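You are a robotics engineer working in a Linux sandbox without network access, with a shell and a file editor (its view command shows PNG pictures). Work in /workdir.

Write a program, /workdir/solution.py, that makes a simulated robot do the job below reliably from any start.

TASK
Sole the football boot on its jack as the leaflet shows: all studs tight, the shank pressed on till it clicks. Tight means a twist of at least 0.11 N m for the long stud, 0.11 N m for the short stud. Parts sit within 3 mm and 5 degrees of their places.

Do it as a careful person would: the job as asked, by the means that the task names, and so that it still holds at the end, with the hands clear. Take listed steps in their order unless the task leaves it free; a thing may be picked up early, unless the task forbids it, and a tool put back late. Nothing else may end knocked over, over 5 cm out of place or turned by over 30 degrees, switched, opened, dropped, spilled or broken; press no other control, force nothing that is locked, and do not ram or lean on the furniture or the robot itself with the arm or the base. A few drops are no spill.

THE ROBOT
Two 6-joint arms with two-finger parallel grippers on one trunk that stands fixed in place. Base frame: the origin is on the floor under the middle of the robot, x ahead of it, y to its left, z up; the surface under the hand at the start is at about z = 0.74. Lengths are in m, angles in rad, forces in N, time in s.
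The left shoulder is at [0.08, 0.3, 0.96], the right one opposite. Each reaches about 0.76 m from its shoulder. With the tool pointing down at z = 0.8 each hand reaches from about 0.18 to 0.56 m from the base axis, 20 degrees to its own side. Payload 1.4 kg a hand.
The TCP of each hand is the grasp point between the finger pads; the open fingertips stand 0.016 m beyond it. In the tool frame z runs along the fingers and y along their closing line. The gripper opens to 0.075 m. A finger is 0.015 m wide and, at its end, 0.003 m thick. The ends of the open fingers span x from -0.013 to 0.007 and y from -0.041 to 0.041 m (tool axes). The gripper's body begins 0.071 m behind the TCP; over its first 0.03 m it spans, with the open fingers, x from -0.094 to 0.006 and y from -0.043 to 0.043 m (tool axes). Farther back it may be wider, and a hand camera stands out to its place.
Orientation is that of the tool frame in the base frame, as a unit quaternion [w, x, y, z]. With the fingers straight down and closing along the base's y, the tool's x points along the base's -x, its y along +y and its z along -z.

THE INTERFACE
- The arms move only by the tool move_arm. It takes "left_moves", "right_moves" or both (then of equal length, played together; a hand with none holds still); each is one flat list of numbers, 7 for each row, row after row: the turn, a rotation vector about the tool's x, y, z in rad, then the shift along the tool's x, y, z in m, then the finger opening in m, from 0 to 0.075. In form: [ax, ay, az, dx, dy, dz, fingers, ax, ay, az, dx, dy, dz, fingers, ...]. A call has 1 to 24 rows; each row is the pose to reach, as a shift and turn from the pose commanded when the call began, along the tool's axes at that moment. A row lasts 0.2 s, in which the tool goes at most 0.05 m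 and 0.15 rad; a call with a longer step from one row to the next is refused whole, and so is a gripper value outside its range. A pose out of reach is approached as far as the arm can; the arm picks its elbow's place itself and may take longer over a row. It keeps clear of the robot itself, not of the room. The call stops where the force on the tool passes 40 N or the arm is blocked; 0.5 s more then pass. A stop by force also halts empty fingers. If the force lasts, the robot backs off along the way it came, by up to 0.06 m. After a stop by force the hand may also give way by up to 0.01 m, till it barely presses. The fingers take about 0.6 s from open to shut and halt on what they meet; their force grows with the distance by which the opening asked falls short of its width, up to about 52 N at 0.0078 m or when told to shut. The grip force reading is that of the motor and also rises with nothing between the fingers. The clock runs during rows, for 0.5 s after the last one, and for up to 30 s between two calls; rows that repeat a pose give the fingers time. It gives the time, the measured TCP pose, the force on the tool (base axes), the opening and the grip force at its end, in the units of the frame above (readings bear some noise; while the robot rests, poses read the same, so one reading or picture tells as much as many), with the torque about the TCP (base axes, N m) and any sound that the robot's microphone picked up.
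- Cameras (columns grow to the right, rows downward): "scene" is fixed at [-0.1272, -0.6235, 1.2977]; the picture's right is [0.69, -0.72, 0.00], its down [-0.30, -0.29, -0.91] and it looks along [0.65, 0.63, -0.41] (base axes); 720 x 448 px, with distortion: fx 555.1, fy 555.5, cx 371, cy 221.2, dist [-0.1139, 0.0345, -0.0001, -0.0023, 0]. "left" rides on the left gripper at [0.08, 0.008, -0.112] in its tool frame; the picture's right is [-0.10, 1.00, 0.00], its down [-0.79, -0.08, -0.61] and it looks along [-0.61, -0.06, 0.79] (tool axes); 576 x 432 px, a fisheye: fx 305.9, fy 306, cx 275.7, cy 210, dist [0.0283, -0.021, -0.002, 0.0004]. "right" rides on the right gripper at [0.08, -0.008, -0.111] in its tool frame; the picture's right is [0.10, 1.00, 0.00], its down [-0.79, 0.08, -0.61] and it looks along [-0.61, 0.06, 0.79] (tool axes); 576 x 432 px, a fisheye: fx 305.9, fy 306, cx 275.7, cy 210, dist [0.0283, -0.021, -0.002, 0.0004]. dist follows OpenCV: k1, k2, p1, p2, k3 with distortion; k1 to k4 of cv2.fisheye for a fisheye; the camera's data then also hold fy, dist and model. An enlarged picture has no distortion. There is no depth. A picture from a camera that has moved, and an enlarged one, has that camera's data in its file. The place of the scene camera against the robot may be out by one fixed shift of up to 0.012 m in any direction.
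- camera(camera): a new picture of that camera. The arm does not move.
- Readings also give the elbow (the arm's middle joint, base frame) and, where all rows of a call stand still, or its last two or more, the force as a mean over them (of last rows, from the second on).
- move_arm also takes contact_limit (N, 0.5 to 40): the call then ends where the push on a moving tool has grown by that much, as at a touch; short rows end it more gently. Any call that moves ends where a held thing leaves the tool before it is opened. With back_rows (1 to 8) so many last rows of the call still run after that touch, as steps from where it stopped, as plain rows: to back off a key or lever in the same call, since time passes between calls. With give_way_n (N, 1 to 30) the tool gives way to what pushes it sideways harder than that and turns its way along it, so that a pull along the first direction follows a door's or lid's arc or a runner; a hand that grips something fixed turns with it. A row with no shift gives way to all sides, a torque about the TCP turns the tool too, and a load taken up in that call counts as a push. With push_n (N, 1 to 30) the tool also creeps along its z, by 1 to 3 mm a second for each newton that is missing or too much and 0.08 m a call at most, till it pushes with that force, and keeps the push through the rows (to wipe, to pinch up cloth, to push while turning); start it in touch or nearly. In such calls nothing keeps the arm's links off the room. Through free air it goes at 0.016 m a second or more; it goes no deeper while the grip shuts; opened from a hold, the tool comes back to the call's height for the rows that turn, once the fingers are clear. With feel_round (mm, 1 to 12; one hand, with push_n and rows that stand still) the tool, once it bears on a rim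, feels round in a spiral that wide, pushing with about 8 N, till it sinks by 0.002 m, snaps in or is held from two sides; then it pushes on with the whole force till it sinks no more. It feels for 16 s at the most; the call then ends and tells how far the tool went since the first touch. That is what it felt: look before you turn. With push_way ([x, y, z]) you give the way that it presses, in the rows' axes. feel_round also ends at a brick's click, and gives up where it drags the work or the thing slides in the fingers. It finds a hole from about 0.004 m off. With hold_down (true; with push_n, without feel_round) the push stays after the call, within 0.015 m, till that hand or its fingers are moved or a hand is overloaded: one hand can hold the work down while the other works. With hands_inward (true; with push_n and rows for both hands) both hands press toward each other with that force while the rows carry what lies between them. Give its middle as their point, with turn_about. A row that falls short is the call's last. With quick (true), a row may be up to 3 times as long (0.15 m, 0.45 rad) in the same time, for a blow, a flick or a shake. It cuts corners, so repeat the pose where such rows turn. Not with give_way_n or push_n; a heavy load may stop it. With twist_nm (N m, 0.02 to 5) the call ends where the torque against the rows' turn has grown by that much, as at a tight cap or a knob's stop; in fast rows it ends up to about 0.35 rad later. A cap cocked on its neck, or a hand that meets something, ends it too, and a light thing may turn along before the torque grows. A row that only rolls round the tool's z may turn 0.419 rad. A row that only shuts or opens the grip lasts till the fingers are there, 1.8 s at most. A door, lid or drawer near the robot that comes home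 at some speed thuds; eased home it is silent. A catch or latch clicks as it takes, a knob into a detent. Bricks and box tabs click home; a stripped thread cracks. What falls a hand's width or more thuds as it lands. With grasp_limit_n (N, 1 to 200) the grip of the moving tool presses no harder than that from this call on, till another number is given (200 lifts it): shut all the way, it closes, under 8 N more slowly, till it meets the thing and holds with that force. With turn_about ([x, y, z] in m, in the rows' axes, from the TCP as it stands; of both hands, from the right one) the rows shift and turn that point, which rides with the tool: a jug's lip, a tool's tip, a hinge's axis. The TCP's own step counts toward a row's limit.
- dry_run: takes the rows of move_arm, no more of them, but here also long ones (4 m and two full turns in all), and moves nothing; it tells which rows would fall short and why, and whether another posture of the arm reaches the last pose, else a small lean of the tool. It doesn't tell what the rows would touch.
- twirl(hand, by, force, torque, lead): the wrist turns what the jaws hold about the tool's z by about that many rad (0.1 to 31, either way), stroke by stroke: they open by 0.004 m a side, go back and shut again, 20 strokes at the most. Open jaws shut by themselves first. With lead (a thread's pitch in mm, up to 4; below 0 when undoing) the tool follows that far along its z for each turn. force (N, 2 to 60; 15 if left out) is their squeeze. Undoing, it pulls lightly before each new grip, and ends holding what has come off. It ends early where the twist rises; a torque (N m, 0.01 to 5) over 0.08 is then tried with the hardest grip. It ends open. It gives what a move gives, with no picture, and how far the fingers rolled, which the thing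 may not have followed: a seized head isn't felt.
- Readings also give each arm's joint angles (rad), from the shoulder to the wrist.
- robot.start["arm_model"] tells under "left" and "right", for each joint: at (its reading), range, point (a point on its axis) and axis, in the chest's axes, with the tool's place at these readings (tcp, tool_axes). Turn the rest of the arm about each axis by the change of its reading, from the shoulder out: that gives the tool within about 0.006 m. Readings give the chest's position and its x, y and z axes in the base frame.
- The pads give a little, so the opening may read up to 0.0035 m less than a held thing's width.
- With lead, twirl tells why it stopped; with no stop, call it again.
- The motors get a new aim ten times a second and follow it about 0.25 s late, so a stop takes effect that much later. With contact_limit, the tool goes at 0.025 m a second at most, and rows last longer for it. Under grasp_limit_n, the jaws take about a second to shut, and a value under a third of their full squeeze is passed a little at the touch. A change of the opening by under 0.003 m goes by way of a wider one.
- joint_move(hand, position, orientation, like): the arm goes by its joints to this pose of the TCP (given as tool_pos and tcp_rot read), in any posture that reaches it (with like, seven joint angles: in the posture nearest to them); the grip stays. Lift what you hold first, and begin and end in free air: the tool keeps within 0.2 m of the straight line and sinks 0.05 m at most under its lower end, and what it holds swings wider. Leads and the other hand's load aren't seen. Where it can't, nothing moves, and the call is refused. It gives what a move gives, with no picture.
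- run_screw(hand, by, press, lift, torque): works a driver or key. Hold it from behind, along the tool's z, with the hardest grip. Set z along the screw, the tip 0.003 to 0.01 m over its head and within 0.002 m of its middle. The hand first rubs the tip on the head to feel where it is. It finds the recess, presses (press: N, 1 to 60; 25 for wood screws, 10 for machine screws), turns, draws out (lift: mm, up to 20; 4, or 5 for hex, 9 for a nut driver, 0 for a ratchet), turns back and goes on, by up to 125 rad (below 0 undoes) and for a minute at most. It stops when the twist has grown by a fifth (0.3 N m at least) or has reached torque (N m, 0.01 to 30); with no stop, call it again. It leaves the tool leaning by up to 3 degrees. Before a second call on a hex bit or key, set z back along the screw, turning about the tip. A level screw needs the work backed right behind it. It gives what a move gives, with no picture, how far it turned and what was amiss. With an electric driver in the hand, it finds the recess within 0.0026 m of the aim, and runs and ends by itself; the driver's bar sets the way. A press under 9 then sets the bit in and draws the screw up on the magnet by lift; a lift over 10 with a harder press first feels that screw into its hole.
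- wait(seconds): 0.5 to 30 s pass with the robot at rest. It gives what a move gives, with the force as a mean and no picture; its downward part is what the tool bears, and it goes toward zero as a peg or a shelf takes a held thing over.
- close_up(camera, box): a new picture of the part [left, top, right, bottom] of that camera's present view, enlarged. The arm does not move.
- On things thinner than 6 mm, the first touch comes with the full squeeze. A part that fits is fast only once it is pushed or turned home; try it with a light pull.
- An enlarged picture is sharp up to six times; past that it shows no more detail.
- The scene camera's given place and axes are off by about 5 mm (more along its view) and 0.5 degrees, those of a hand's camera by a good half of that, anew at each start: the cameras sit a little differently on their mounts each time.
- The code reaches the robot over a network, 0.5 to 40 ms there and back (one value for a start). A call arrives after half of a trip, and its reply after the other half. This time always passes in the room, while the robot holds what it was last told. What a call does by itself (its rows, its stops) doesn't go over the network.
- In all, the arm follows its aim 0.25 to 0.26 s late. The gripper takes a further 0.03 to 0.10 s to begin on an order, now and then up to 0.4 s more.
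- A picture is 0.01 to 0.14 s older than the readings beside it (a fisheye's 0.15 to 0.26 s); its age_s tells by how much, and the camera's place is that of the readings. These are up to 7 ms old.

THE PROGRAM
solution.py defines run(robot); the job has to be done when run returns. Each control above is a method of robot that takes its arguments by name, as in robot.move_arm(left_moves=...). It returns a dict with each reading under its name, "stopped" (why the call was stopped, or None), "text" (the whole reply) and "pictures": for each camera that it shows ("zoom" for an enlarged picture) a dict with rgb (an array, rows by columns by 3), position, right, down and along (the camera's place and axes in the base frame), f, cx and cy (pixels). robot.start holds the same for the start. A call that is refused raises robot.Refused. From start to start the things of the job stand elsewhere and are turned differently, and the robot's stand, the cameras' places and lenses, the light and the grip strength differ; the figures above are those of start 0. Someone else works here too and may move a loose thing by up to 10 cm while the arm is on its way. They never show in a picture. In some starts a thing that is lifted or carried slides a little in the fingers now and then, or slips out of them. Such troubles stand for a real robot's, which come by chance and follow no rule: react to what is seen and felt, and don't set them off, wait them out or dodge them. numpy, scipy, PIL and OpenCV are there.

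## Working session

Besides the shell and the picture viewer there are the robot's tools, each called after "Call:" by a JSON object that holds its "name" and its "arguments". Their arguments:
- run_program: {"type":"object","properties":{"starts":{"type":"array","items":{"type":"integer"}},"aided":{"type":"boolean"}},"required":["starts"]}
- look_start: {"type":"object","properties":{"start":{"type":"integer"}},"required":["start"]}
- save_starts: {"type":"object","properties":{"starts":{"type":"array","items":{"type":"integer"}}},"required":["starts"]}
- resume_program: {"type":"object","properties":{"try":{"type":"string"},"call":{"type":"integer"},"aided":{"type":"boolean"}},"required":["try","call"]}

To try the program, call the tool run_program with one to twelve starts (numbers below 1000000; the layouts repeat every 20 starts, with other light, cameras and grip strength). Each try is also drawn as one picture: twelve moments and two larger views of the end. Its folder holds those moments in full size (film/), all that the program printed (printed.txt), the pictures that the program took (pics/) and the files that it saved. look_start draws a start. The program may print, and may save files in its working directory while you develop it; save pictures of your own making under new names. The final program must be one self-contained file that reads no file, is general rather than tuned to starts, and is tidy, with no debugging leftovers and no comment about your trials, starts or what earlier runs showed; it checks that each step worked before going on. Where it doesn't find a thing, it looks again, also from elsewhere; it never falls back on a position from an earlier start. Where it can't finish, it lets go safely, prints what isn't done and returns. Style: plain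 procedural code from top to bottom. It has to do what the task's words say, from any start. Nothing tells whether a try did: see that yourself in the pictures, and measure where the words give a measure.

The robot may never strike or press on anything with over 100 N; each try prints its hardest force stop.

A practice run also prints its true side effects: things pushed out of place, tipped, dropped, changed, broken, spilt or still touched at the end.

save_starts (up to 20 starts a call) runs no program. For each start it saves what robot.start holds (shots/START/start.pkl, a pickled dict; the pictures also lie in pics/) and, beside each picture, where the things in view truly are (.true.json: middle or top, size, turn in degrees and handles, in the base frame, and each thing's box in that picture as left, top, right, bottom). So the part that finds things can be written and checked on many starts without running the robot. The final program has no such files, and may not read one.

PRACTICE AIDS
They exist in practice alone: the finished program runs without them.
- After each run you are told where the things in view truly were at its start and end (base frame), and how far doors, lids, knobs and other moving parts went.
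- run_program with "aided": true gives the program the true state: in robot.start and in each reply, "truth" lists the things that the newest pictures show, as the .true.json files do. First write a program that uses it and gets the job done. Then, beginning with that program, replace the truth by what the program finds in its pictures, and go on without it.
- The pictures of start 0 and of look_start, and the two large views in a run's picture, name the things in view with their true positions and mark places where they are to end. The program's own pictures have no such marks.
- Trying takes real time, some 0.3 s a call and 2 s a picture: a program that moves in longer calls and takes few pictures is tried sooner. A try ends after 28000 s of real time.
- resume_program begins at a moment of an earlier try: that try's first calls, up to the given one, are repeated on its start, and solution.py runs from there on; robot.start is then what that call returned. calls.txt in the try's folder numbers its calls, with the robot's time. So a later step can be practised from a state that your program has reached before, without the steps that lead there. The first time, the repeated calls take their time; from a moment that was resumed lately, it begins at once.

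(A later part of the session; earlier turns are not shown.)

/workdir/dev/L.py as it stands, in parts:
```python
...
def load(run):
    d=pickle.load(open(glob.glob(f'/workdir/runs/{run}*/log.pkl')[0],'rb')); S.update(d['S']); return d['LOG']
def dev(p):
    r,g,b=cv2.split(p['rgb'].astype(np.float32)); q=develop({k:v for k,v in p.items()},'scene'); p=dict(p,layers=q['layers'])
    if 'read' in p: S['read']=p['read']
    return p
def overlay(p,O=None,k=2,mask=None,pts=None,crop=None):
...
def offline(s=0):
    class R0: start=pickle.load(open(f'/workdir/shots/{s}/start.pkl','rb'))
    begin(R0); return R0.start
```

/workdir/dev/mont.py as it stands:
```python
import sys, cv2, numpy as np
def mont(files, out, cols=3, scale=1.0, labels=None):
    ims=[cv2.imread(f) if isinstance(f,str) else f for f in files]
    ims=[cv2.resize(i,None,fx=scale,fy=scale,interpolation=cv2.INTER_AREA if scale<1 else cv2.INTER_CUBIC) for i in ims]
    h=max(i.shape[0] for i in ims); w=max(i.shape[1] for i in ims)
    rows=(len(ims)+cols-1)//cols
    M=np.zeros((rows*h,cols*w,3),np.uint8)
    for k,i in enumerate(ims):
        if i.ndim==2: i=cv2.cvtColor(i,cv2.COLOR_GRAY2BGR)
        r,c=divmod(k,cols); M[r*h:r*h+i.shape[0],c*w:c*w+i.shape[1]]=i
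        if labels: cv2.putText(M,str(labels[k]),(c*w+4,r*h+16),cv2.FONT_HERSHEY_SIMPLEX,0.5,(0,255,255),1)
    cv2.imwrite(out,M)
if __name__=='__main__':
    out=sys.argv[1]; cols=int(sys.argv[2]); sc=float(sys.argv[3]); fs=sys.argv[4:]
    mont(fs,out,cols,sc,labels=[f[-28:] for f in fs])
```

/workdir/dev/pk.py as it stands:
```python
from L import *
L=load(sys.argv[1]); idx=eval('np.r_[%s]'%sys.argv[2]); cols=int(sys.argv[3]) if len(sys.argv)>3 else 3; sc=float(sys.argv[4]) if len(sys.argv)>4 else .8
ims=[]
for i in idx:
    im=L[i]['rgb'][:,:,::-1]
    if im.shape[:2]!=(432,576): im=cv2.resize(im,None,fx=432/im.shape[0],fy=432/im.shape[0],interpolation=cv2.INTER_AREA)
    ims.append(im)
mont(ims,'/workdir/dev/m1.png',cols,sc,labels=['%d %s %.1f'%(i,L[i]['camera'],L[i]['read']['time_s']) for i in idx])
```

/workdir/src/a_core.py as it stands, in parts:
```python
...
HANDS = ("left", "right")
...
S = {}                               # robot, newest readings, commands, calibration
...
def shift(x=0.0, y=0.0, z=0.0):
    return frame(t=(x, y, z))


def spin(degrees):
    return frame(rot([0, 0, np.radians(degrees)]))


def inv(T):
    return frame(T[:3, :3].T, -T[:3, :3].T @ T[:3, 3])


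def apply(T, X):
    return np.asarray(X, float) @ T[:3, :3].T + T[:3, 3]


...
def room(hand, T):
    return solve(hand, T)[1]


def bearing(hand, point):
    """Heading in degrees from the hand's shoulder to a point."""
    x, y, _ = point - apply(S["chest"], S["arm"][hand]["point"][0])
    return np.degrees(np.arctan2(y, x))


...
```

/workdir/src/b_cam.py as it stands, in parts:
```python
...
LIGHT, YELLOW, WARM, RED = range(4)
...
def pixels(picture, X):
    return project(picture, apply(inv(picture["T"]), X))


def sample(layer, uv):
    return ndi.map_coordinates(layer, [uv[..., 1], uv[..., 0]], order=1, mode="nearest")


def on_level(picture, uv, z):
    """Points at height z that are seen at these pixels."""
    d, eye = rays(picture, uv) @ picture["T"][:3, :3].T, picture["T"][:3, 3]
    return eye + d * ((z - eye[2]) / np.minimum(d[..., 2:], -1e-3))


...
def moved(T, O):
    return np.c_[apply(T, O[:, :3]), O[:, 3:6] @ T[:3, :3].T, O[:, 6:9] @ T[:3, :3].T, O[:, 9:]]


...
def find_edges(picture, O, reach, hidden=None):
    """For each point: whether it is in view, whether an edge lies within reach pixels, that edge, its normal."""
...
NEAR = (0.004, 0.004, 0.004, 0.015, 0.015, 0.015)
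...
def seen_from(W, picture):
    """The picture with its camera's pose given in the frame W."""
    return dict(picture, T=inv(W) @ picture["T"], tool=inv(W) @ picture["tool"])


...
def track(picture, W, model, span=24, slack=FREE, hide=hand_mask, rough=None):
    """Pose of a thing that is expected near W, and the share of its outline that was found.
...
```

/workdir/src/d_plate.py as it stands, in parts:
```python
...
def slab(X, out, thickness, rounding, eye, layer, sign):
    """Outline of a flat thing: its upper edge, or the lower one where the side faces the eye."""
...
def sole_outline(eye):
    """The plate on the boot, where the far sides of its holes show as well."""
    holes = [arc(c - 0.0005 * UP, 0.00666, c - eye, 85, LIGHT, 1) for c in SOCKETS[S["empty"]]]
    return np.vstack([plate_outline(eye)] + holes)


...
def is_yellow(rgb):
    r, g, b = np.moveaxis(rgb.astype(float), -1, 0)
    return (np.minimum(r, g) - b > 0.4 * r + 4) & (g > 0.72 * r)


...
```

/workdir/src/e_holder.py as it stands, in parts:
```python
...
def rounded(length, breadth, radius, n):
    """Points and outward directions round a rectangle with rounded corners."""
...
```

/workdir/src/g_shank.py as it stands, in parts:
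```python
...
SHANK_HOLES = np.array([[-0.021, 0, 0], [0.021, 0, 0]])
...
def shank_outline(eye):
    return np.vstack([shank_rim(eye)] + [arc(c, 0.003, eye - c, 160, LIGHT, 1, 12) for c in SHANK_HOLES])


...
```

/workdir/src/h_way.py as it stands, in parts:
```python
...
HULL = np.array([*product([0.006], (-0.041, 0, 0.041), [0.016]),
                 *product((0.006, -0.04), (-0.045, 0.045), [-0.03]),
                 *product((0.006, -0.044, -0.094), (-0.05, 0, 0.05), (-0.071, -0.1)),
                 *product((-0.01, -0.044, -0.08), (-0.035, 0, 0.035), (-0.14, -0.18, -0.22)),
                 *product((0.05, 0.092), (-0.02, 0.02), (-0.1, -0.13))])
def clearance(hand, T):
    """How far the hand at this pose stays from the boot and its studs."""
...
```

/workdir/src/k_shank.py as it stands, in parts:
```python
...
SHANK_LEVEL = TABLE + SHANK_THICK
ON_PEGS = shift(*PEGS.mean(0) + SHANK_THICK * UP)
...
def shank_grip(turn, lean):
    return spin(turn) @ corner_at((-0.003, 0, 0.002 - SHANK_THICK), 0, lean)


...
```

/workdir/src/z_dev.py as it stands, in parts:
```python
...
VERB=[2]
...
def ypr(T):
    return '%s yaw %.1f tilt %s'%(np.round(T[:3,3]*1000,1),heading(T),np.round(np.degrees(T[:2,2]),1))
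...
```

View /workdir/dev/m2.png

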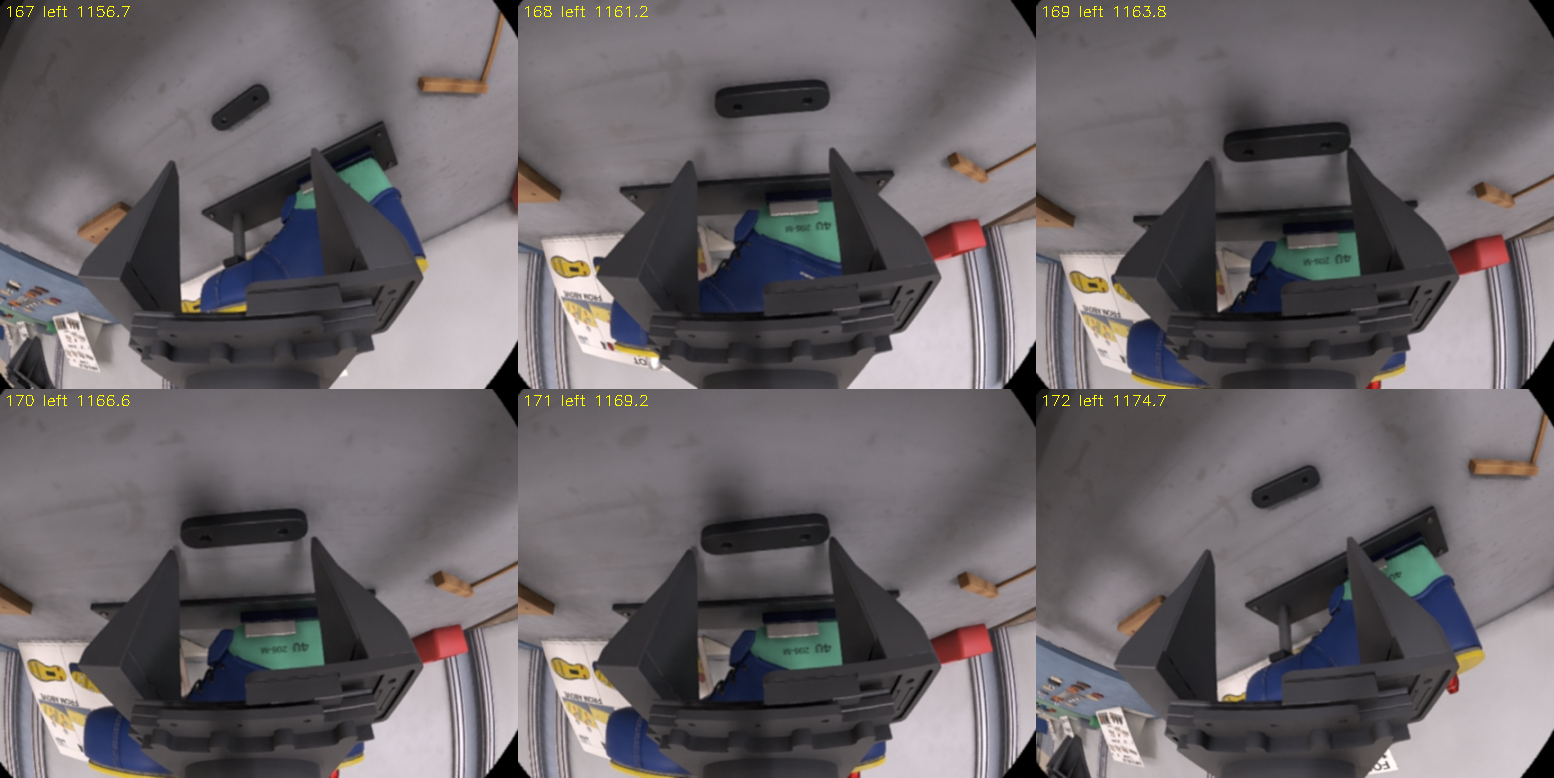

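```bash
cd /workdir/dev; cp -r ../src ../old/src_c; cat > k5.py <<'E'
from L import *
import json,time
for s in (0,1,3,5,10,13,16,18,11):
    offline(s); th=[t for c in('left','right','scene') for t in json.load(open(f'/workdir/shots/{s}/pics/000_{c}.true.json'))['things']]
    S['boot']={h:shift(.538,.087,.908)@spin(-90) for h in HANDS}
    t=[t for t in th if t['name']=='shank'][0]; H=[t for t in th if t['name']=='stud holder'][0]
    W=shift(*t['centre'][:2],SHANK_LEVEL)@spin(t['yaw']); S['holder']=shift(*H['centre'][:2],.754)@spin(H['yaw'])
    print('==',s,ypr(W),'bearing %.0f'%bearing('right',W[:3,3]),'holder',H['centre'][:2],H['yaw'])
    for turn,slant in [(t,0) for t in(90,-90)]+list(product((0,180),range(-40,41,10))):
        off=(t['yaw']+turn+slant-bearing('right',W[:3,3])+180)%360-180
        if abs(off)>70: continue
        out=[]
        for lean in (25,30,35,42,48):
            T=W@shank_grip(turn+slant,lean)
            cam=apply(inv(S['holder'])@T,HULL[-8:]); hc=np.maximum((np.abs(cam[:,:2])-[.075,.05]).max(1),cam[:,2]).min()
            out.append('%5.2f %3.0f %3.0f'%(min(room('right',T),room('right',shift(z=.05)@T)),1000*min(clearance('right',T),clearance('right',shift(z=.05)@T)),hc*1000))
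        print('  %4d %3d off %3.0f |'%(turn,slant,off),' | '.join(out))
E
python k5.py
```

```text
== 0 [ 595. -109.  748.] yaw -58.0 tilt [0. 0.] bearing 20 holder [0.439, -0.149] -93.0
    90   0 off  12 |  0.52  20  57 |  0.75  20  45 |  0.93  21  33 |  1.13  20  16 |  1.16  20   2
     0  10 off -68 | -0.20 -37  57 | -0.13 -43  55 | -0.05 -41  58 |  0.19 -42  45 |  0.32 -43  43
     0  20 off -58 | -0.08 -30  57 |  0.19 -28  45 |  0.39 -30  37 |  0.58 -30  40 |  0.70 -42  33
     0  30 off -48 |  0.15 -12  57 |  0.43 -13  45 |  0.61 -16  33 |  0.80 -27  16 |  0.87 -31  17
     0  40 off -38 |  0.33  -1  57 |  0.57  -8  45 |  0.75 -15  33 |  0.95 -23  16 |  0.98 -26   2
   180 -40 off  62 | -0.14  -1  72 | -0.03   8  71 |  0.23  16  70 |  0.44  31  69 |  0.55  44  69
== 1 [630. -87. 748.] yaw -96.0 tilt [0. 0.] bearing 20 holder [0.51, -0.195] -88.0
    90   0 off -26 | -0.25  -5  57 | -0.02  -8  45 |  0.44 -16  33 |  0.74 -16  29 |  0.93 -22  29
   180 -40 off  24 | -0.23  29  57 |  0.06  28  45 |  0.48  27  33 |  0.77  27  16 |  0.96  27   2
   180 -30 off  34 | -0.30  29  57 | -0.08  30  45 |  0.33  30  33 |  0.66  30  16 |  0.84  30   2
   180 -20 off  44 | -0.32  27  57 | -0.21  27  45 | -0.02  27  33 |  0.46  28  16 |  0.67  31   2
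   180 -10 off  54 | -0.32  19  57 | -0.29  20  45 | -0.21  23  33 |  0.00  28  16 |  0.36  34   9
   180   0 off  64 | -0.33  12  57 | -0.31  16  45 | -0.30  22  34 | -0.26  31  34 | -0.09  40  30
== 3 [ 525. -128.  748.] yaw -51.0 tilt [0. 0.] bearing 20 holder [0.422, -0.161] -87.0
    90   0 off  19 |  1.04  -3  57 |  1.20   2  45 |  1.29  12  33 |  1.14  25  16 |  1.03  37   2
     0  10 off -61 |  0.70  -3  57 |  0.78  -6  45 |  0.85  -5  35 |  0.85  -6  38 |  0.75  -5  33
     0  20 off -51 |  0.81   3  57 |  0.91   4  45 |  1.01   3  33 |  0.92   5  17 |  0.82   4  18
     0  30 off -41 |  0.90  12  57 |  1.03  12  45 |  1.10  12  33 |  1.01  11  16 |  0.92  12   2
     0  40 off -31 |  0.98  16  57 |  1.12  16  45 |  1.19  15  33 |  1.12  16  16 |  1.05  17   2
   180 -40 off  69 |  0.61  15  57 |  0.66  26  45 |  0.71  36  36 |  0.75  52  40 |  0.71  65  33
== 5 [ 589. -135.  748.] yaw -62.0 tilt [0. 0.] bearing 17 holder [0.478, -0.206] -86.0
    90   0 off  11 |  0.68  39  57 |  0.88  39  45 |  1.04  40  33 |  1.17  39  16 |  1.20  40   2
     0  10 off -69 | -0.07 -34  74 |  0.06 -32  66 |  0.23 -34  64 |  0.37 -33  71 |  0.45 -42  75
     0  20 off -59 |  0.21 -12  68 |  0.41 -14  66 |  0.54 -16  58 |  0.68 -29  56 |  0.77 -23  59
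     0  30 off -49 |  0.40   6  57 |  0.58  -1  51 |  0.72  -8  54 |  0.89  -7  45 |  0.85 -12  42
     0  40 off -39 |  0.52  16  57 |  0.70   9  45 |  0.85   4  33 |  1.03  -2  33 |  0.96  -6  33
   180 -40 off  61 |  0.18  18  57 |  0.37  27  45 |  0.51  38  33 |  0.65  52  16 |  0.75  65   6
== 10 [ 606. -135.  748.] yaw -91.0 tilt [0. 0.] bearing 17 holder [0.508, -0.169] -104.0
    90   0 off -18 |  0.47  28  57 |  0.71  26  45 |  0.90  24  33 |  1.11  22  16 |  1.14  23   2
     0  40 off -68 | -0.20 -43  57 | -0.16 -40  47 | -0.08 -42  50 |  0.11 -43  45 |  0.27 -42  37
   180 -40 off  32 |  0.36  43  57 |  0.61  43  45 |  0.79  43  33 |  0.99  47  16 |  1.05  51   2
   180 -30 off  42 |  0.22  35  57 |  0.49  36  45 |  0.67  40  33 |  0.87  48  16 |  0.93  54   3
   180 -20 off  52 | -0.04  28  57 |  0.30  34  45 |  0.50  41  33 |  0.69  51  16 |  0.82  61  11
   180 -10 off  62 | -0.18  27  57 | -0.06  35  45 |  0.19  43  33 |  0.41  56  24 |  0.54  69  25
== 13 [ 634. -217.  748.] yaw -96.0 tilt [0. 0.] bearing 8 holder [0.494, -0.226] -111.0
    90   0 off -14 |  0.33 112  57 |  0.63 108  45 |  0.83 105  33 |  1.06 102  16 |  1.12  99   2
     0  40 off -64 | -0.23  40  57 | -0.21  32  45 | -0.11  25  47 |  0.10  18  45 |  0.30  13  35
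   180 -40 off  36 |  0.06 123  57 |  0.45 125  45 |  0.66 128  33 |  0.88 131  16 |  1.01 134   2
   180 -30 off  46 | -0.09 117  57 |  0.27 121  45 |  0.50 126  33 |  0.73 132  21 |  0.87 137  20
   180 -20 off  56 | -0.21 113  57 | -0.06 119  46 |  0.24 125  45 |  0.49 134  43 |  0.64 144  43
   180 -10 off  66 | -0.24 112  69 | -0.22 119  66 | -0.14 127  67 | -0.03 139  67 |  0.20 151  68
== 16 [ 624. -147.  748.] yaw -63.0 tilt [0. 0.] bearing 15 holder [0.472, -0.17] -94.0
    90   0 off  12 |  0.27  65  57 |  0.59  67  45 |  0.80  66  33 |  1.04  66  16 |  1.11  66   2
     0  10 off -68 | -0.26 -20  57 | -0.24 -27  48 | -0.21 -33  51 | -0.13 -40  45 | -0.08 -44  35
     0  20 off -58 | -0.24 -25  57 | -0.16 -31  45 | -0.02 -31  33 |  0.35 -27  34 |  0.51 -28  33
     0  30 off -48 | -0.18  -5  57 |  0.08  -5  45 |  0.39  -5  33 |  0.64  -7  16 |  0.79 -18  12
     0  40 off -38 | -0.07  19  57 |  0.35  19  45 |  0.58  16  33 |  0.81   5  16 |  0.97   4   2
   180 -40 off  62 | -0.25  46  60 | -0.21  54  59 | -0.10  62  58 |  0.16  74  55 |  0.36  84  55
== 18 [ 660. -106.  748.] yaw -102.0 tilt [0. 0.] bearing 18 holder [0.477, -0.22] -68.0
    90   0 off -30 | -0.38  -4  57 | -0.28  -3  45 | -0.08  -4  35 |  0.45  -8  32 |  0.69 -17  30
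   180 -40 off  20 | -0.38  58  57 | -0.23  57  45 |  0.09  58  33 |  0.58  57  18 |  0.81  58  16
   180 -30 off  30 | -0.38  64  57 | -0.29  64  45 | -0.08  64  33 |  0.45  64  24 |  0.69  64  22
   180 -20 off  40 | -0.38  64  57 | -0.35  65  45 | -0.22  64  38 |  0.17  64  34 |  0.50  65  22
   180 -10 off  50 | -0.38  59  58 | -0.37  59  54 | -0.33  60  51 | -0.20  63  39 |  0.04  67  31
   180   0 off  60 | -0.38  51  73 | -0.37  54  70 | -0.36  57  58 | -0.35  64  54 | -0.23  71  51
== 11 [ 583. -165.  748.] yaw -59.0 tilt [0. 0.] bearing 14 holder [0.434, -0.167] -77.0
    90   0 off  17 |  0.79  62  57 |  0.97  62  45 |  1.12  62  33 |  1.20  62  16 |  1.22  66   2
     0  10 off -63 |  0.38  -5  57 |  0.51  -5  45 |  0.60  -5  33 |  0.71 -11  16 |  0.74 -20  13
     0  20 off -53 |  0.53  18  57 |  0.67  19  45 |  0.78  12  33 |  0.91   4  16 |  0.81   5   2
     0  30 off -43 |  0.63  35  57 |  0.79  27  45 |  0.92  25  33 |  0.99  22  16 |  0.91  17   2
     0  40 off -33 |  0.71  43  57 |  0.87  39  45 |  1.02  34  33 |  1.10  29  16 |  1.03  29   2
   180 -40 off  67 |  0.33  47  69 |  0.44  57  66 |  0.54  68  58 |  0.64  83  54 |  0.70  96  59
```

```bash
cd /workdir/dev; cat > k6.py <<'E'
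from L import *
L=load('027_start2')
print(L[188]['read'].keys()); print({k:v for k,v in L[188]['read'].items() if not k.startswith(('left','right'))})
for run,i in (('027_start2',196),('027_start3',-1),('027_start4',-1)):
    L=load(run); p=dev(L[i])
    W,sh=track(p,S['boot']['left'],sole_outline,12,NEAR,rough=plate_rim)
    for model in (shank_rim,shank_outline):
      for sl in ((.004,.004,1e-4,1e-3,1e-3,.05),(.004,.004,.004,1e-3,1e-3,.05)):
        X,s2=track(p,W@ON_PEGS,model,4,sl)
        print(run,model.__name__,ypr(inv(W@ON_PEGS)@X),s2)
E
python k6.py 2>&1 | grep -v track; python pk.py 027_start2 182,185,188,196 4 0.9
```

```text
dict_keys(['stopped', 'time_s', 'left_tool_pos', 'left_tcp_rot', 'left_contact_force', 'left_mean force', 'left_ft_torque', 'left_gripper_width', 'left_finger_force', 'left_joint angles', 'left_elbow', 'right_tool_pos', 'right_tcp_rot', 'right_contact_force', 'right_mean force', 'right_ft_torque', 'right_gripper_width', 'right_finger_force', 'right_joint angles', 'right_elbow', "left joints allow a turn about the tool's z of", 'chest position', 'chest axes', 'heard', 'stops so far'])
{'stopped': None, 'time_s': 1210.4, 'chest position': [0.0002, -0.0002, 0.96], 'chest axes': [[1.0, 0.0, 0.0001], [0.0, 1.0, 0.0], [-0.0001, 0.0, 1.0]], 'heard': 'snap', 'stops so far': '1, the hardest at 40 N'}
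027_start2 shank_rim [ 0.5  0.8 -0.2] yaw 0.1 tilt [0. 0.] 0.4479166666666667
027_start2 shank_rim [ 0.3  4.1 -2.7] yaw 0.2 tilt [-0.  0.] 0.9270833333333334
027_start2 shank_outline [-0.   0.7 -0.1] yaw 0.1 tilt [0. 0.] 0.3333333333333333
027_start2 shank_outline [ 0.2  4.  -2.7] yaw 0.2 tilt [-0.  0.] 0.8
027_start3 shank_rim [ 0.5  0.8 -0.2] yaw -0.2 tilt [0. 0.] 0.4583333333333333
027_start3 shank_rim [ 0.3  3.6 -2.6] yaw -0.0 tilt [-0.  0.] 0.9270833333333334
027_start3 shank_outline [ 0.2  0.6 -0.3] yaw -0.9 tilt [0. 0.] 0.55
027_start3 shank_outline [ 0.3  3.5 -2.5] yaw -0.1 tilt [-0.  0.] 0.8333333333333334
027_start4 shank_rim [ 0.5  0.6 -0.1] yaw 0.1 tilt [0. 0.] 0.4895833333333333
027_start4 shank_rim [ 0.1  3.9 -2.7] yaw 0.3 tilt [-0.  0.] 0.9479166666666666
027_start4 shank_outline [ 0.1  0.5 -0.1] yaw -0.5 tilt [0. 0.] 0.5166666666666667
027_start4 shank_outline [ 0.2  3.8 -2.6] yaw 0.3 tilt [-0.  0.] 0.8833333333333333
```

View /workdir/dev/m1.png

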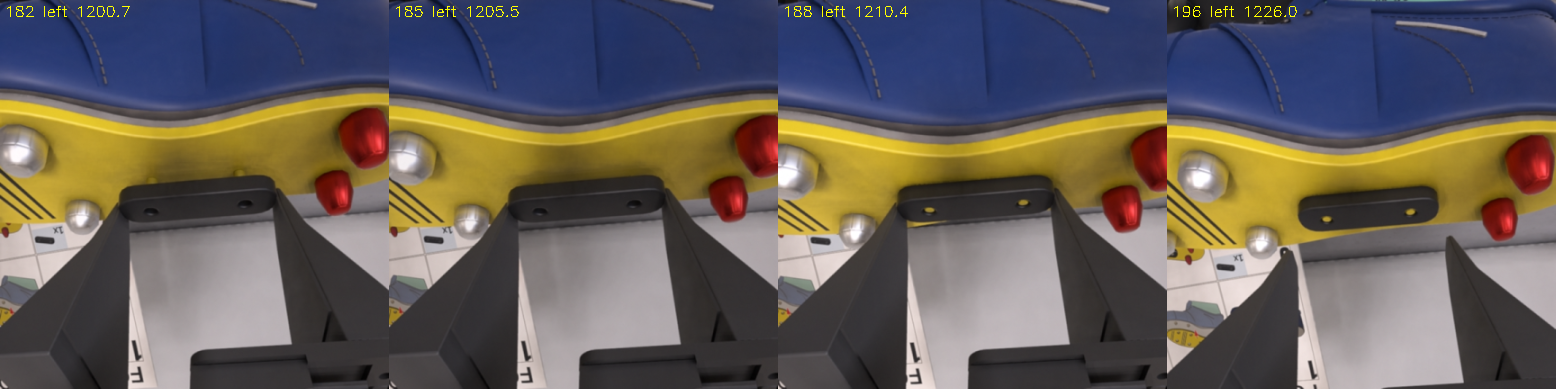

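```bash
cd /workdir; for s in 3 4; do sed -n '/checkpoint pegs/,$p' runs/027_start$s/printed.txt | grep -v checkpoint | head -14 | cut -c1-150; echo; done; cd dev; cat > k7.py <<'E'
from L import *
VERB[0]=0
for run in ('027_start2','027_start3','027_start4'):
    L=load(run); W=S['boot']['left']
    idx=[i for i,p in enumerate(L) if p['name']=='press']; idx=[idx[0]-1]+idx[:7]+idx[-1:]
    print(run)
    for i in idx:
        p=dev(L[i]); W,sh=track(p,W,sole_outline,12,NEAR,rough=plate_rim)
        # yellow blobs / hole positions
        rgb=p['rgb']; 
        X=apply(W@ON_PEGS,SHANK_HOLES)
        y=[is_yellow(np.stack([sample(c,pixels(p,x+np.array(list(product(np.linspace(-.003,.003,7),np.linspace(-.003,.003,7),[0]))))) for c in cv2.split(rgb.astype(np.float32))],1)).mean() for x in X]
        print(i,ypr(W),round(sh,2),'tool in plate',np.round((inv(W)@p['tool'])[:3,3]*1000,1),np.round(y,2))
E
python k7.py
```

```text
l t=1144.1 err [ 0.4 -1.  -0.1] lag [ -2 -15  28 -22  -3  -4] F [1.3, -1.6, -0.1] T [0.04, 0.02, 0.02] w 0.0684 58.0
  shank [-0.6  0.1  7.6] yaw -0.0 tilt [-0.2  0.1] 0.74 0.99 in hand [ 0.1 -0.   0. ] [0.   0.18 0.33]
l t=1145.8 err [ 0.4 -0.9  1.5] lag [ -2 -12  28 -24  -3  -4] F [2.0, -1.3, 1.9] T [0.05, 0.01, 0.0] w 0.0684 57.2
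  shank [-0.8  0.1  5.3] yaw -0.4 tilt [-0.5 -0. ] 0.71 0.99 in hand [-0.1  0.  -0. ] [-0.03 -0.22 -0.39]
l t=1147.5 err [ 1.6 -1.1  5. ] lag [ -1  -8  32 -22  -3  -4] F [1.9, -0.6, 2.4] T [0.03, 0.07, 0.04] w 0.0684 57.5
  shank [-0.1  1.4  5.4] yaw -0.2 tilt [-0.5 -0.5] 0.7 0.99 in hand [ 0.1 -0.   0. ] [-0.01  0.15  0.27]
l t=1149.1 err [ 2.3 -1.3  8.8] lag [ -1  -3  38 -26  -3  -3] F [0.8, -1.1, 4.2] T [0.04, 0.09, -0.02] w 0.0684 58.3
  shank [0.1 2.1 5.3] yaw -0.1 tilt [-0.6 -0.8] 0.7 0.99 in hand [ 0. -0. -0.] [-0.05  0.05  0.09]
l t=1150.8 err [ 3.4 -1.5 11.6] lag [ -1   2  36 -22  -4  -2] F [3.7, -2.2, 3.3] T [0.26, 0.25, 0.05] w 0.0684 58.1 heard: snap
  shank [ 0.1  3.4 -1.6] yaw -0.4 tilt [-0.8 -1. ] 0.79 0.99 in hand [-0.1 -0.1  0.1] [-0.24 -0.12 -0.18]
l t=1152.4 err [ 4.7 -1.9 20.6] lag [ -4  21  33 -16 -12   3] F [-0.3, -1.3, 6.7] T [0.29, 0.19, 0.12] w 0.0684 58.1
  shank [ 0.4  2.3 -0.8] yaw 3.7 tilt [ 2.3 -2.5] 0.77 0.9 in hand [ 0.2 -1.1  1. ] [0.6  2.86 4.02]
l t=1154.1 err [ 6.  -2.4 30.1] lag [ -7  39  33 -12 -20   7] F [-1.6, -1.5, 8.1] T [0.48, 0.21, 0.13] w 0.0684 58.1
  shank [ 0.6  1.7 -0.5] yaw 4.9 tilt [ 2.9 -1.3] 0.76 0.95 in hand [ 0.1 -0.6  0.3] [-1.2   0.62  1.17]

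l t=1370.6 err [-1.6 -2.7  2.5] lag [ -8  -6  21 -23  -5   5] F [1.4, -1.1, -0.4] T [0.01, 0.04, 0.0] w 0.0688 51.0
  shank [0.1 0.7 6.8] yaw 0.0 tilt [-0.1  0.2] 0.76 1.0 in hand [ 0.  0. -0.] [-0.    0.    0.01]
l t=1372.3 err [-1.4 -2.8  4.9] lag [ -9  -3  25 -26  -7   5] F [2.6, -0.1, 0.8] T [-0.01, 0.0, 0.01] w 0.0688 50.1
  shank [0.3 1.1 5.3] yaw -0.1 tilt [-0.2 -0. ] 0.76 1.0 in hand [-0. -0.  0.] [-0.01 -0.05 -0.1 ]
l t=1373.9 err [-1.3 -3.   8.5] lag [ -9   6  21 -22  -8   6] F [2.3, -1.2, 3.0] T [0.07, 0.09, 0.0] w 0.0688 50.7
  shank [0.4 1.3 5.2] yaw 0.0 tilt [-0.2 -0.4] 0.76 1.0 in hand [ 0. -0.  0.] [-0.06  0.04  0.08]
l t=1375.6 err [-1.1 -2.7 12.3] lag [ -9  15  19 -21 -10   5] F [1.0, 1.2, 2.9] T [0.05, 0.09, 0.02] w 0.0688 50.7
  shank [0.4 1.5 5.3] yaw -0.0 tilt [-0.4 -0.9] 0.75 1.0 in hand [-0. -0.  0.] [-0.02 -0.03 -0.05]
l t=1377.2 err [ 0.9 -2.8 15.2] lag [ -9  14  30 -25 -14   7] F [3.0, -0.7, 3.6] T [0.19, 0.23, 0.05] w 0.0688 51.0 heard: snap
  shank [ 0.3  3.7 -1.9] yaw 0.2 tilt [-0.2 -1.1] 0.81 1.0 in hand [ 0.  -0.2  0.1] [-0.23  0.08  0.12]
l t=1378.8 err [ 2.8 -2.4 24.6] lag [-10  33  29 -19 -24   9] F [1.2, -1.4, 6.0] T [0.35, 0.26, 0.09] w 0.0688 51.5
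  shank [ 0.5  3.  -1.2] yaw 3.9 tilt [ 2.4 -3.6] 0.81 0.86 in hand [ 0.1 -0.6  0.7] [1.5  2.49 3.64]
l t=1380.4 err [ 4.7 -2.4 33.5] lag [-12  48  31 -15 -32  12] F [-0.5, -1.7, 8.5] T [0.28, 0.28, 0.09] w 0.0688 51.0
  shank [ 0.6  2.5 -0.9] yaw 5.0 tilt [ 3.  -2.5] 0.8 0.92 in hand [ 0.1 -0.5  0.3] [-1.11  0.64  1.04]

027_start2
182 [538.5  81.8 914.1] yaw -90.1 tilt [-0.7  2.9] 0.75 tool in plate [-30.8   2.4  28.7] [0. 0.]
183 [538.4  81.9 913.8] yaw -90.1 tilt [-0.7  2.9] 0.74 tool in plate [-30.4   2.5  25.8] [0. 0.]
184 [538.2  82.  913.8] yaw -90.1 tilt [-0.6  2.9] 0.73 tool in plate [-29.9   3.5  24.2] [0. 0.]
185 [538.2  82.2 913.6] yaw -90.1 tilt [-0.6  2.9] 0.75 tool in plate [-29.7   3.9  24.2] [0. 0.]
186 [538.2  82.2 913.5] yaw -90.1 tilt [-0.6  2.9] 0.73 tool in plate [-29.5   4.2  24.1] [0. 0.]
187 [538.2  82.4 913. ] yaw -90.1 tilt [-0.5  2.9] 0.73 tool in plate [-29.3   5.7  23.5] [0. 0.]
188 [537.8  82.2 912.8] yaw -90.2 tilt [-0.5  2.9] 0.79 tool in plate [-29.7   6.4  17.2] [0.35 0.35]
189 [537.9  82.7 912. ] yaw -90.1 tilt [-0.4  2.9] 0.8 tool in plate [-29.7   6.4  17.1] [0.35 0.35]
196 [539.1  82.2 915.7] yaw -89.8 tilt [-0.7  2.9] 0.92 tool in plate [-29.3   6.2  38.1] [0.43 0.41]
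027_start3
156 [537.2  89.2 908.6] yaw -91.4 tilt [-0.4 -2.5] 0.73 tool in plate [-30.5   2.8  30.2] [0. 0.]
157 [536.9  88.7 908.7] yaw -91.4 tilt [-0.3 -2.5] 0.74 tool in plate [-30.8   2.6  26.5] [0. 0.]
158 [537.2  88.6 908.6] yaw -91.4 tilt [-0.3 -2.5] 0.71 tool in plate [-30.9   2.5  24.2] [0. 0.]
159 [537.1  88.8 908.2] yaw -91.4 tilt [-0.3 -2.5] 0.7 tool in plate [-30.4   3.7  24.2] [0. 0.]
160 [537.3  88.9 908. ] yaw -91.3 tilt [-0.3 -2.5] 0.7 tool in plate [-30.2   4.3  24.1] [0. 0.]
161 [537.   88.3 908. ] yaw -91.3 tilt [-0.4 -2.4] 0.79 tool in plate [-30.1   5.6  17.1] [0.35 0.24]
162 [537.4  88.3 907.6] yaw -91.3 tilt [-0.3 -2.4] 0.77 tool in plate [-30.    5.5  16.8] [0.27 0.22]
163 [537.4  88.1 907.2] yaw -91.3 tilt [-0.2 -2.3] 0.76 tool in plate [-30.    5.5  16.7] [0.31 0.29]
170 [537.6  88.5 909.7] yaw -90.4 tilt [-0.4 -2.5] 0.91 tool in plate [-28.6  10.1  41.8] [0.41 0.45]
027_start4
209 [538.7  78.2 919. ] yaw -89.9 tilt [-3.   3.2] 0.76 tool in plate [-31.    1.1  27. ] [0. 0.]
210 [538.5  78.5 919.1] yaw -89.9 tilt [-3.   3.3] 0.76 tool in plate [-30.1   2.   25.5] [0. 0.]
211 [538.6  78.6 918.8] yaw -89.9 tilt [-3.   3.3] 0.76 tool in plate [-29.8   2.4  23.9] [0. 0.]
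212 [538.6  78.4 918.6] yaw -90.0 tilt [-3.   3.3] 0.76 tool in plate [-29.8   2.5  23.8] [0. 0.]
213 [538.6  78.8 918.5] yaw -89.9 tilt [-2.9  3.3] 0.75 tool in plate [-29.8   2.7  23.8] [0. 0.]
214 [537.8  79.  918.1] yaw -89.9 tilt [-2.9  3.3] 0.81 tool in plate [-29.8   4.9  16.5] [0.29 0.33]
215 [537.9  79.4 917.8] yaw -90.0 tilt [-2.8  3.4] 0.81 tool in plate [-29.8   4.7  16.3] [0.24 0.31]
216 [537.9  79.1 917. ] yaw -90.0 tilt [-2.7  3.5] 0.8 tool in plate [-29.8   4.7  16.3] [0.24 0.27]
223 [539.1  77.5 919.8] yaw -89.9 tilt [-2.9  3.3] 0.94 tool in plate [-27.2   3.9  42.7] [0.41 0.39]
```

```bash
cd /workdir/dev; cat > k8.py <<'E'
from L import *
VERB[0]=0
ims=[]
for run in ('027_start2','027_start3','027_start4'):
    L=load(run); W=S['boot']['left']
    i=max(i for i,p in enumerate(L) if p.get('model')=='fisheye')
    print(run)
    p=dev(L[i]); W0,sh=track(p,W,sole_outline,24,rough=plate_rim); print('fish',ypr(W0),sh)
    G=S['G']; X0,s2=track(p,p['tool']@G,shank_outline,8,(0.004, 0.004, 0.004, 0.05, 0.03, 0.05),rough=shank_rim); print(' shank',ypr(inv(p['tool']@G)@X0),s2)
    ims.append(overlay(p,np.vstack([moved(W0,sole_outline(apply(inv(W0),p['T'][:3,3]))),moved(X0,shank_outline(apply(inv(X0),p['T'][:3,3])))]),3,crop=(pixels(p,W0[:3,3]),(250,80))))
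    p=dev(L[i+1]); W,sh=track(p,W0,sole_outline,12,NEAR,rough=plate_rim); print('zoom',ypr(inv(W0)@W),sh)
    X,s2=track(p,p['tool']@G,shank_outline,8,(0.004, 0.004, 0.004, 0.05, 0.03, 0.05),rough=shank_rim); print(' shank',ypr(inv(p['tool']@G)@X),s2)
    for j in range(i+2,i+4):
        p=dev(L[j]); W,sh=track(p,W,sole_outline,12,NEAR,rough=plate_rim); print('zoom',ypr(inv(W0)@W),sh)
p=dev(L[-1]); W,sh=track(p,W,sole_outline,12,NEAR,rough=plate_rim); X=W@ON_PEGS
print(p['rgb'].shape,p['f'])
im=overlay(p,np.vstack([moved(W,sole_outline(apply(inv(W),p['T'][:3,3]))),moved(X,shank_outline(apply(inv(X),p['T'][:3,3])))]),1500/p['rgb'].shape[1])
cv2.imwrite('m1.png',np.vstack([ims[-1],im[350:1050,:1500]]))
E
python k8.py
```

```text
027_start2
fish [539.8  82.8 913.1] yaw -89.8 tilt [-0.5  2.8] 0.9607142857142857
 shank [-0.   0.1 -0.2] yaw -0.2 tilt [-0.1  0.5] 0.974025974025974
zoom [-0.1 -0.1  0.2] yaw -0.0 tilt [ 0.  -0.1] 0.9290322580645162
 shank [-0.1  0.1 -0.1] yaw -0.2 tilt [-0.1 -0. ] 0.9871794871794872
zoom [ 1.1 -1.3  0.7] yaw -0.2 tilt [-0.  -0.2] 0.7333333333333333
zoom [ 1.2 -1.4  0.7] yaw -0.3 tilt [-0.1 -0.2] 0.7520661157024794
027_start3
fish [536.9  88.7 908.2] yaw -91.4 tilt [-0.3 -2.5] 0.9492753623188406
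 shank [ 0.  -0.  -0.1] yaw -0.2 tilt [-0.   0.5] 1.0
zoom [-0.2 -0.1  0.2] yaw -0.1 tilt [-0.  -0.1] 0.9186991869918699
 shank [ 0.1 -0.1  0. ] yaw 0.4 tilt [ 0.2 -0.1] 0.9743589743589743
zoom [-0.6  0.4  0.7] yaw 0.0 tilt [-0.1 -0.1] 0.7321428571428571
zoom [-0.5  0.2  0.4] yaw 0.0 tilt [-0.  -0.1] 0.7272727272727273
027_start4
fish [541.   75.8 918.3] yaw -89.8 tilt [-2.8  3.3] 0.9571428571428572
 shank [ 0.   0.1 -0.2] yaw 0.1 tilt [0.1 0.5] 1.0
zoom [-0.2 -0.2  0.3] yaw -0.0 tilt [ 0.  -0.1] 0.9367088607594937
 shank [-0.1 -0.  -0. ] yaw 0.1 tilt [ 0.  -0.2] 1.0
zoom [-2.4 -1.8  0.6] yaw -0.0 tilt [ 0.1 -0.2] 0.7583333333333333
zoom [-3.1 -1.7  1.1] yaw 0.0 tilt [ 0.  -0.2] 0.7622950819672131
(576, 576, 3) 447.5
```

View /workdir/dev/m1.png

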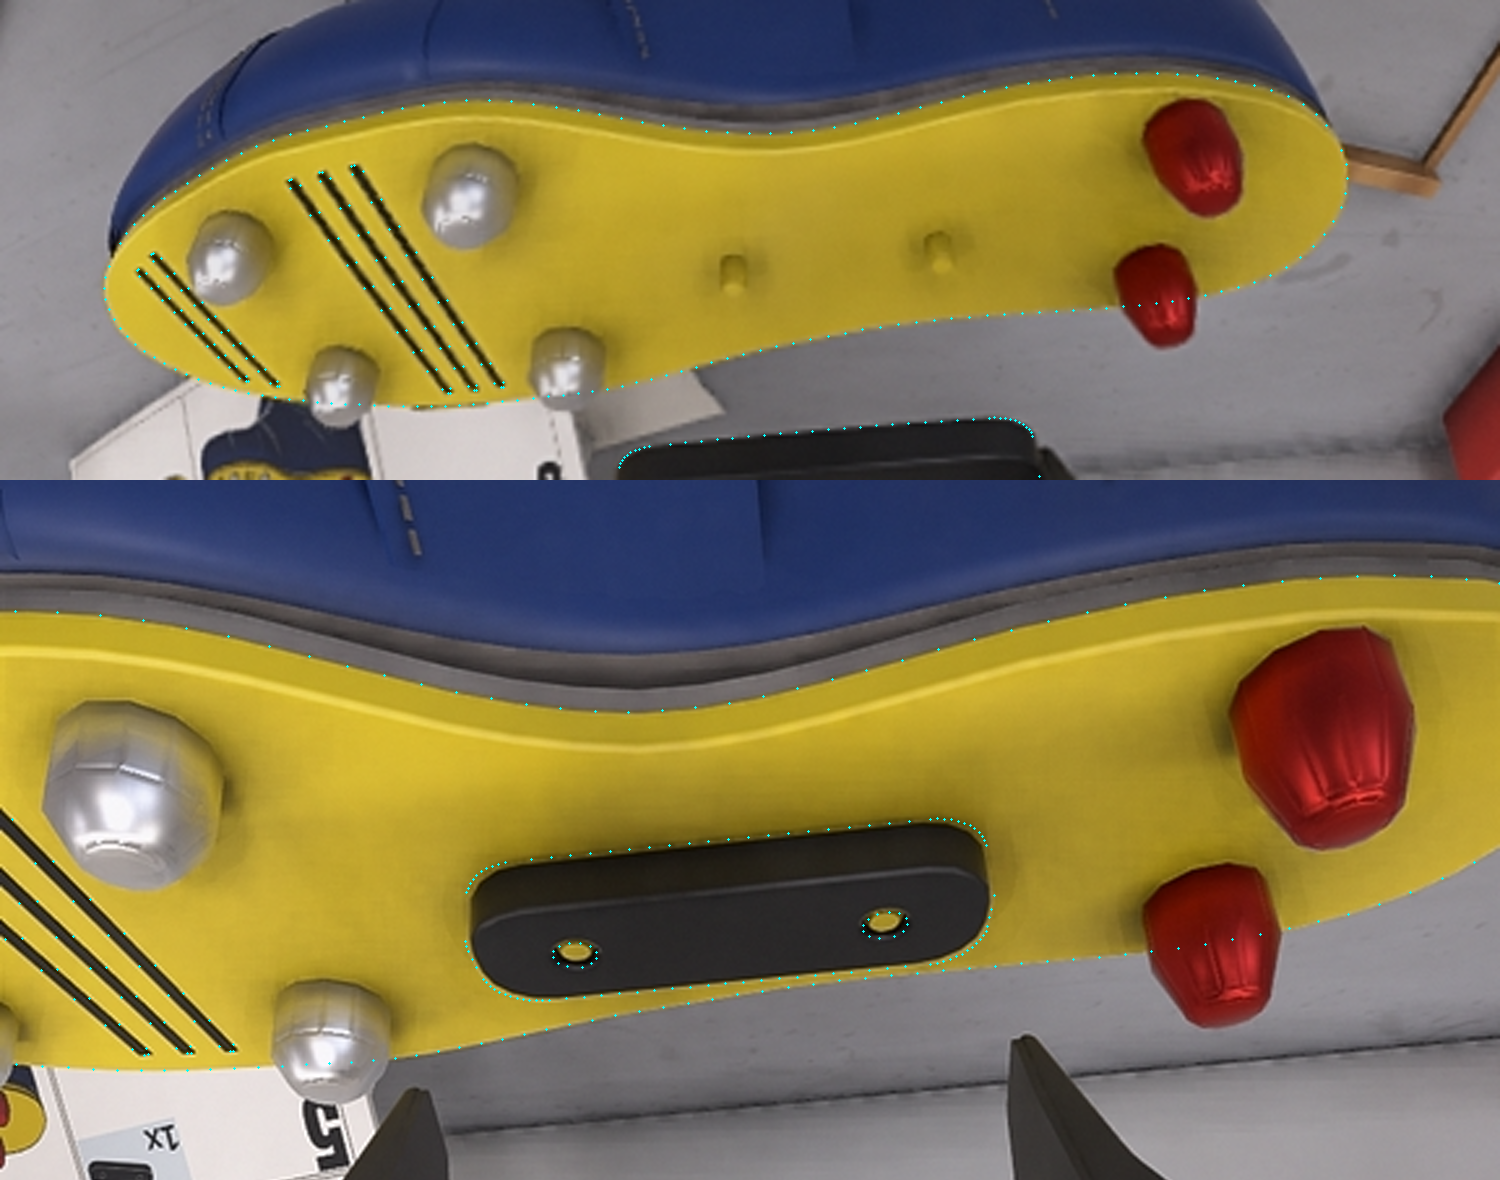

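```bash
cd /workdir/dev; cat > k9.py <<'E'
from L import *
from scipy.optimize import least_squares
VERB[0]=0
data=[]
for run in ('027_start2','027_start3','027_start4'):
    L=load(run); p=dev(L[-1]); W,sh=track(p,S['boot']['left'],sole_outline,12,NEAR,rough=plate_rim); data.append((p,W))
def ringn(l,b,r):
    X,out=rounded(.07,.022,.008,70)
    c=X-.008*out
    c=c*[(l/2-r)/.027,(b/2-r)/.003,1]
    return c+r*out,out
def model(v,eye):
    l,b,r,t,x,y,z=v*1e-3
    o=np.array([x,y,z]); O=slab(*ringn(l,b,r),t,0.0005,eye-o,LIGHT,1); O[:,:3]+=o; return O
for p,W in data:
  for fixz in (8,):
    v=np.array([69,21.6,8,8,-30,8.75,fixz]); eye=apply(inv(W),p['T'][:3,3])
    for it in range(4):
        iv,ok,edge,n=find_edges(p,moved(W,model(v,eye)),4)
        def f(u):
            w=np.r_[u[:3],8,u[3:],fixz]
            return ((pixels(p,moved(W,model(w,eye))[:,:3])-edge)*n).sum(1)[ok]
        r=least_squares(f,np.r_[v[:3],v[4:6]],loss='soft_l1',f_scale=.3); v=np.r_[r.x[:3],8,r.x[3:],fixz]
    print(np.round(v,2),np.std(r.fun),ok.mean())
    # peg tips
    m=is_yellow(p['rgb']).astype(np.uint8); _,_,st,c=cv2.connectedComponentsWithStats(m)
    for h in SHANK_HOLES:
        uv=pixels(p,apply(W@ON_PEGS,h)); k=np.linalg.norm(c-uv,axis=1).argmin()
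        print('   tip',np.round(on_level(seen_from(W,p),c[k],.0073)*1000,2),st[k,4])
E
python k9.py; grep -h -A12 '"shank"' ../shots/0/pics/000_right.true.json | tr -d '\n ' | head -c 400; echo; grep -h -A12 '"name": "sole' ../shots/0/pics/000_left.true.json | tr -d '\n ' | head -c 600; python - <<'E'
import json
for t in json.load(open('/workdir/shots/0/pics/000_scene.true.json'))['things']: print(t)
E
```

```text
[ 69.07  20.85   8.96   8.   -30.07   8.74   8.  ] 0.22737369321259637 1.0
   tip [-51.13   8.71   7.3 ] 112
   tip [-9.26  8.68  7.3 ] 96
[ 69.18  20.95   8.9    8.   -29.97   8.77   8.  ] 0.19717839276373592 1.0
   tip [-50.95   8.58   7.3 ] 119
   tip [-9.06  8.69  7.3 ] 115
[ 69.22  20.98   8.96   8.   -30.02   8.78   8.  ] 0.2283272456123019 1.0
   tip [-50.96   8.49   7.3 ] 79
   tip [-9.06  8.47  7.3 ] 79
{"time_s":0.0,"things":[{"name":"soleplate","centre":[0.556,0.372,0.761],"size":[0.28,0.092,0.014],"yaw":24.0,"tilt":0,"foot_top_z":[0.754,0.767],"box":[587,185,622,262]},{"name":"longstud","centre":[0.414,-0.147,0.76],"size":[0.018,0.018,0.025],"yaw":-93.0,"tilt":0,"foot_top_z":[0.748,0.773],"box":[424,132,447,156]},{"name":"longstud","centre":[0.461,-0.2,0.76],"size":[0.018,0.018,0.025],"yaw":-9
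{"time_s":0.0,"things":[{"name":"soleplate","centre":[0.556,0.372,0.761],"size":[0.28,0.092,0.014],"yaw":24.0,"tilt":0,"foot_top_z":[0.754,0.767],"box":[289,136,370,314]},{"name":"longstud","centre":[0.414,-0.147,0.76],"size":[0.018,0.018,0.025],"yaw":-93.0,"tilt":0,"foot_top_z":[0.748,0.773],"box":[-36,177,-22,194]},{"name":"longstud","centre":[0.461,-0.2,0.76],"size":[0.018,0.018,0.025],"yaw":-93.0,"tilt":0,"foot_top_z":[0.748,0.773],"box":[-34,206,-23,221]},{"name":"shortstud","centre":[0.417,-0.097,0.758],"size":[0.018,0.018,0.021],"yaw":-93.0,"tilt":0,"foot_top_z":[0.748,0.769],"box":[-19{'name': 'sole plate', 'centre': [0.556, 0.372, 0.761], 'size': [0.28, 0.092, 0.014], 'yaw': 24.0, 'tilt': 0, 'foot_top_z': [0.754, 0.767], 'box': [224, 202, 280, 249]}
{'name': 'long stud', 'centre': [0.414, -0.147, 0.76], 'size': [0.018, 0.018, 0.025], 'yaw': -93.0, 'tilt': 0, 'foot_top_z': [0.748, 0.773], 'box': [383, 332, 394, 346]}
{'name': 'long stud', 'centre': [0.461, -0.2, 0.76], 'size': [0.018, 0.018, 0.025], 'yaw': -93.0, 'tilt': 0, 'foot_top_z': [0.748, 0.773], 'box': [427, 331, 438, 346]}
{'name': 'short stud', 'centre': [0.417, -0.097, 0.758], 'size': [0.018, 0.018, 0.021], 'yaw': -93.0, 'tilt': 0, 'foot_top_z': [0.748, 0.769], 'box': [361, 320, 372, 333]}
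{'name': 'short stud', 'centre': [0.411, -0.197, 0.758], 'size': [0.018, 0.018, 0.021], 'yaw': -93.0, 'tilt': 0, 'foot_top_z': [0.748, 0.769], 'box': [406, 347, 417, 360]}
{'name': 'short stud', 'centre': [0.467, -0.1, 0.758], 'size': [0.018, 0.018, 0.021], 'yaw': -93.0, 'tilt': 0, 'foot_top_z': [0.748, 0.769], 'box': [383, 309, 393, 320]}
{'name': 'short stud', 'centre': [0.464, -0.15, 0.758], 'size': [0.018, 0.018, 0.021], 'yaw': -93.0, 'tilt': 0, 'foot_top_z': [0.748, 0.769], 'box': [404, 321, 415, 333]}
{'name': 'shank', 'centre': [0.595, -0.109, 0.744], 'size': [0.07, 0.022, 0.008], 'yaw': -58.0, 'tilt': 0, 'foot_top_z': [0.74, 0.748], 'box': [418, 290, 457, 302]}
{'name': 'stud holder', 'centre': [0.439, -0.149, 0.747], 'size': [0.15, 0.1, 0.014], 'yaw': -93.0, 'tilt': 0, 'foot_top_z': [0.74, 0.754], 'box': [346, 307, 454, 378]}
{'name': 'plate rest', 'centre': [0.552, 0.373, 0.747], 'size': [0.172, 0.11, 0.014], 'yaw': 24.0, 'tilt': 0, 'foot_top_z': [0.74, 0.754], 'box': [222, 208, 267, 248]}
{'name': 'football boot', 'centre': [0.538, 0.087, 0.833], 'size': [0.28, 0.103, 0.15], 'yaw': -90.0, 'tilt': 0, 'foot_top_z': [0.758, 0.908], 'box': [342, 195, 399, 262]}
{'name': 'leaflet', 'centre': [0.788, -0.168, 0.873], 'size': [0.42, 0.193, 0.265], 'yaw': -91.0, 'tilt': 0, 'foot_top_z': [0.74, 1.005], 'box': [409, 134, 656, 332]}
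```

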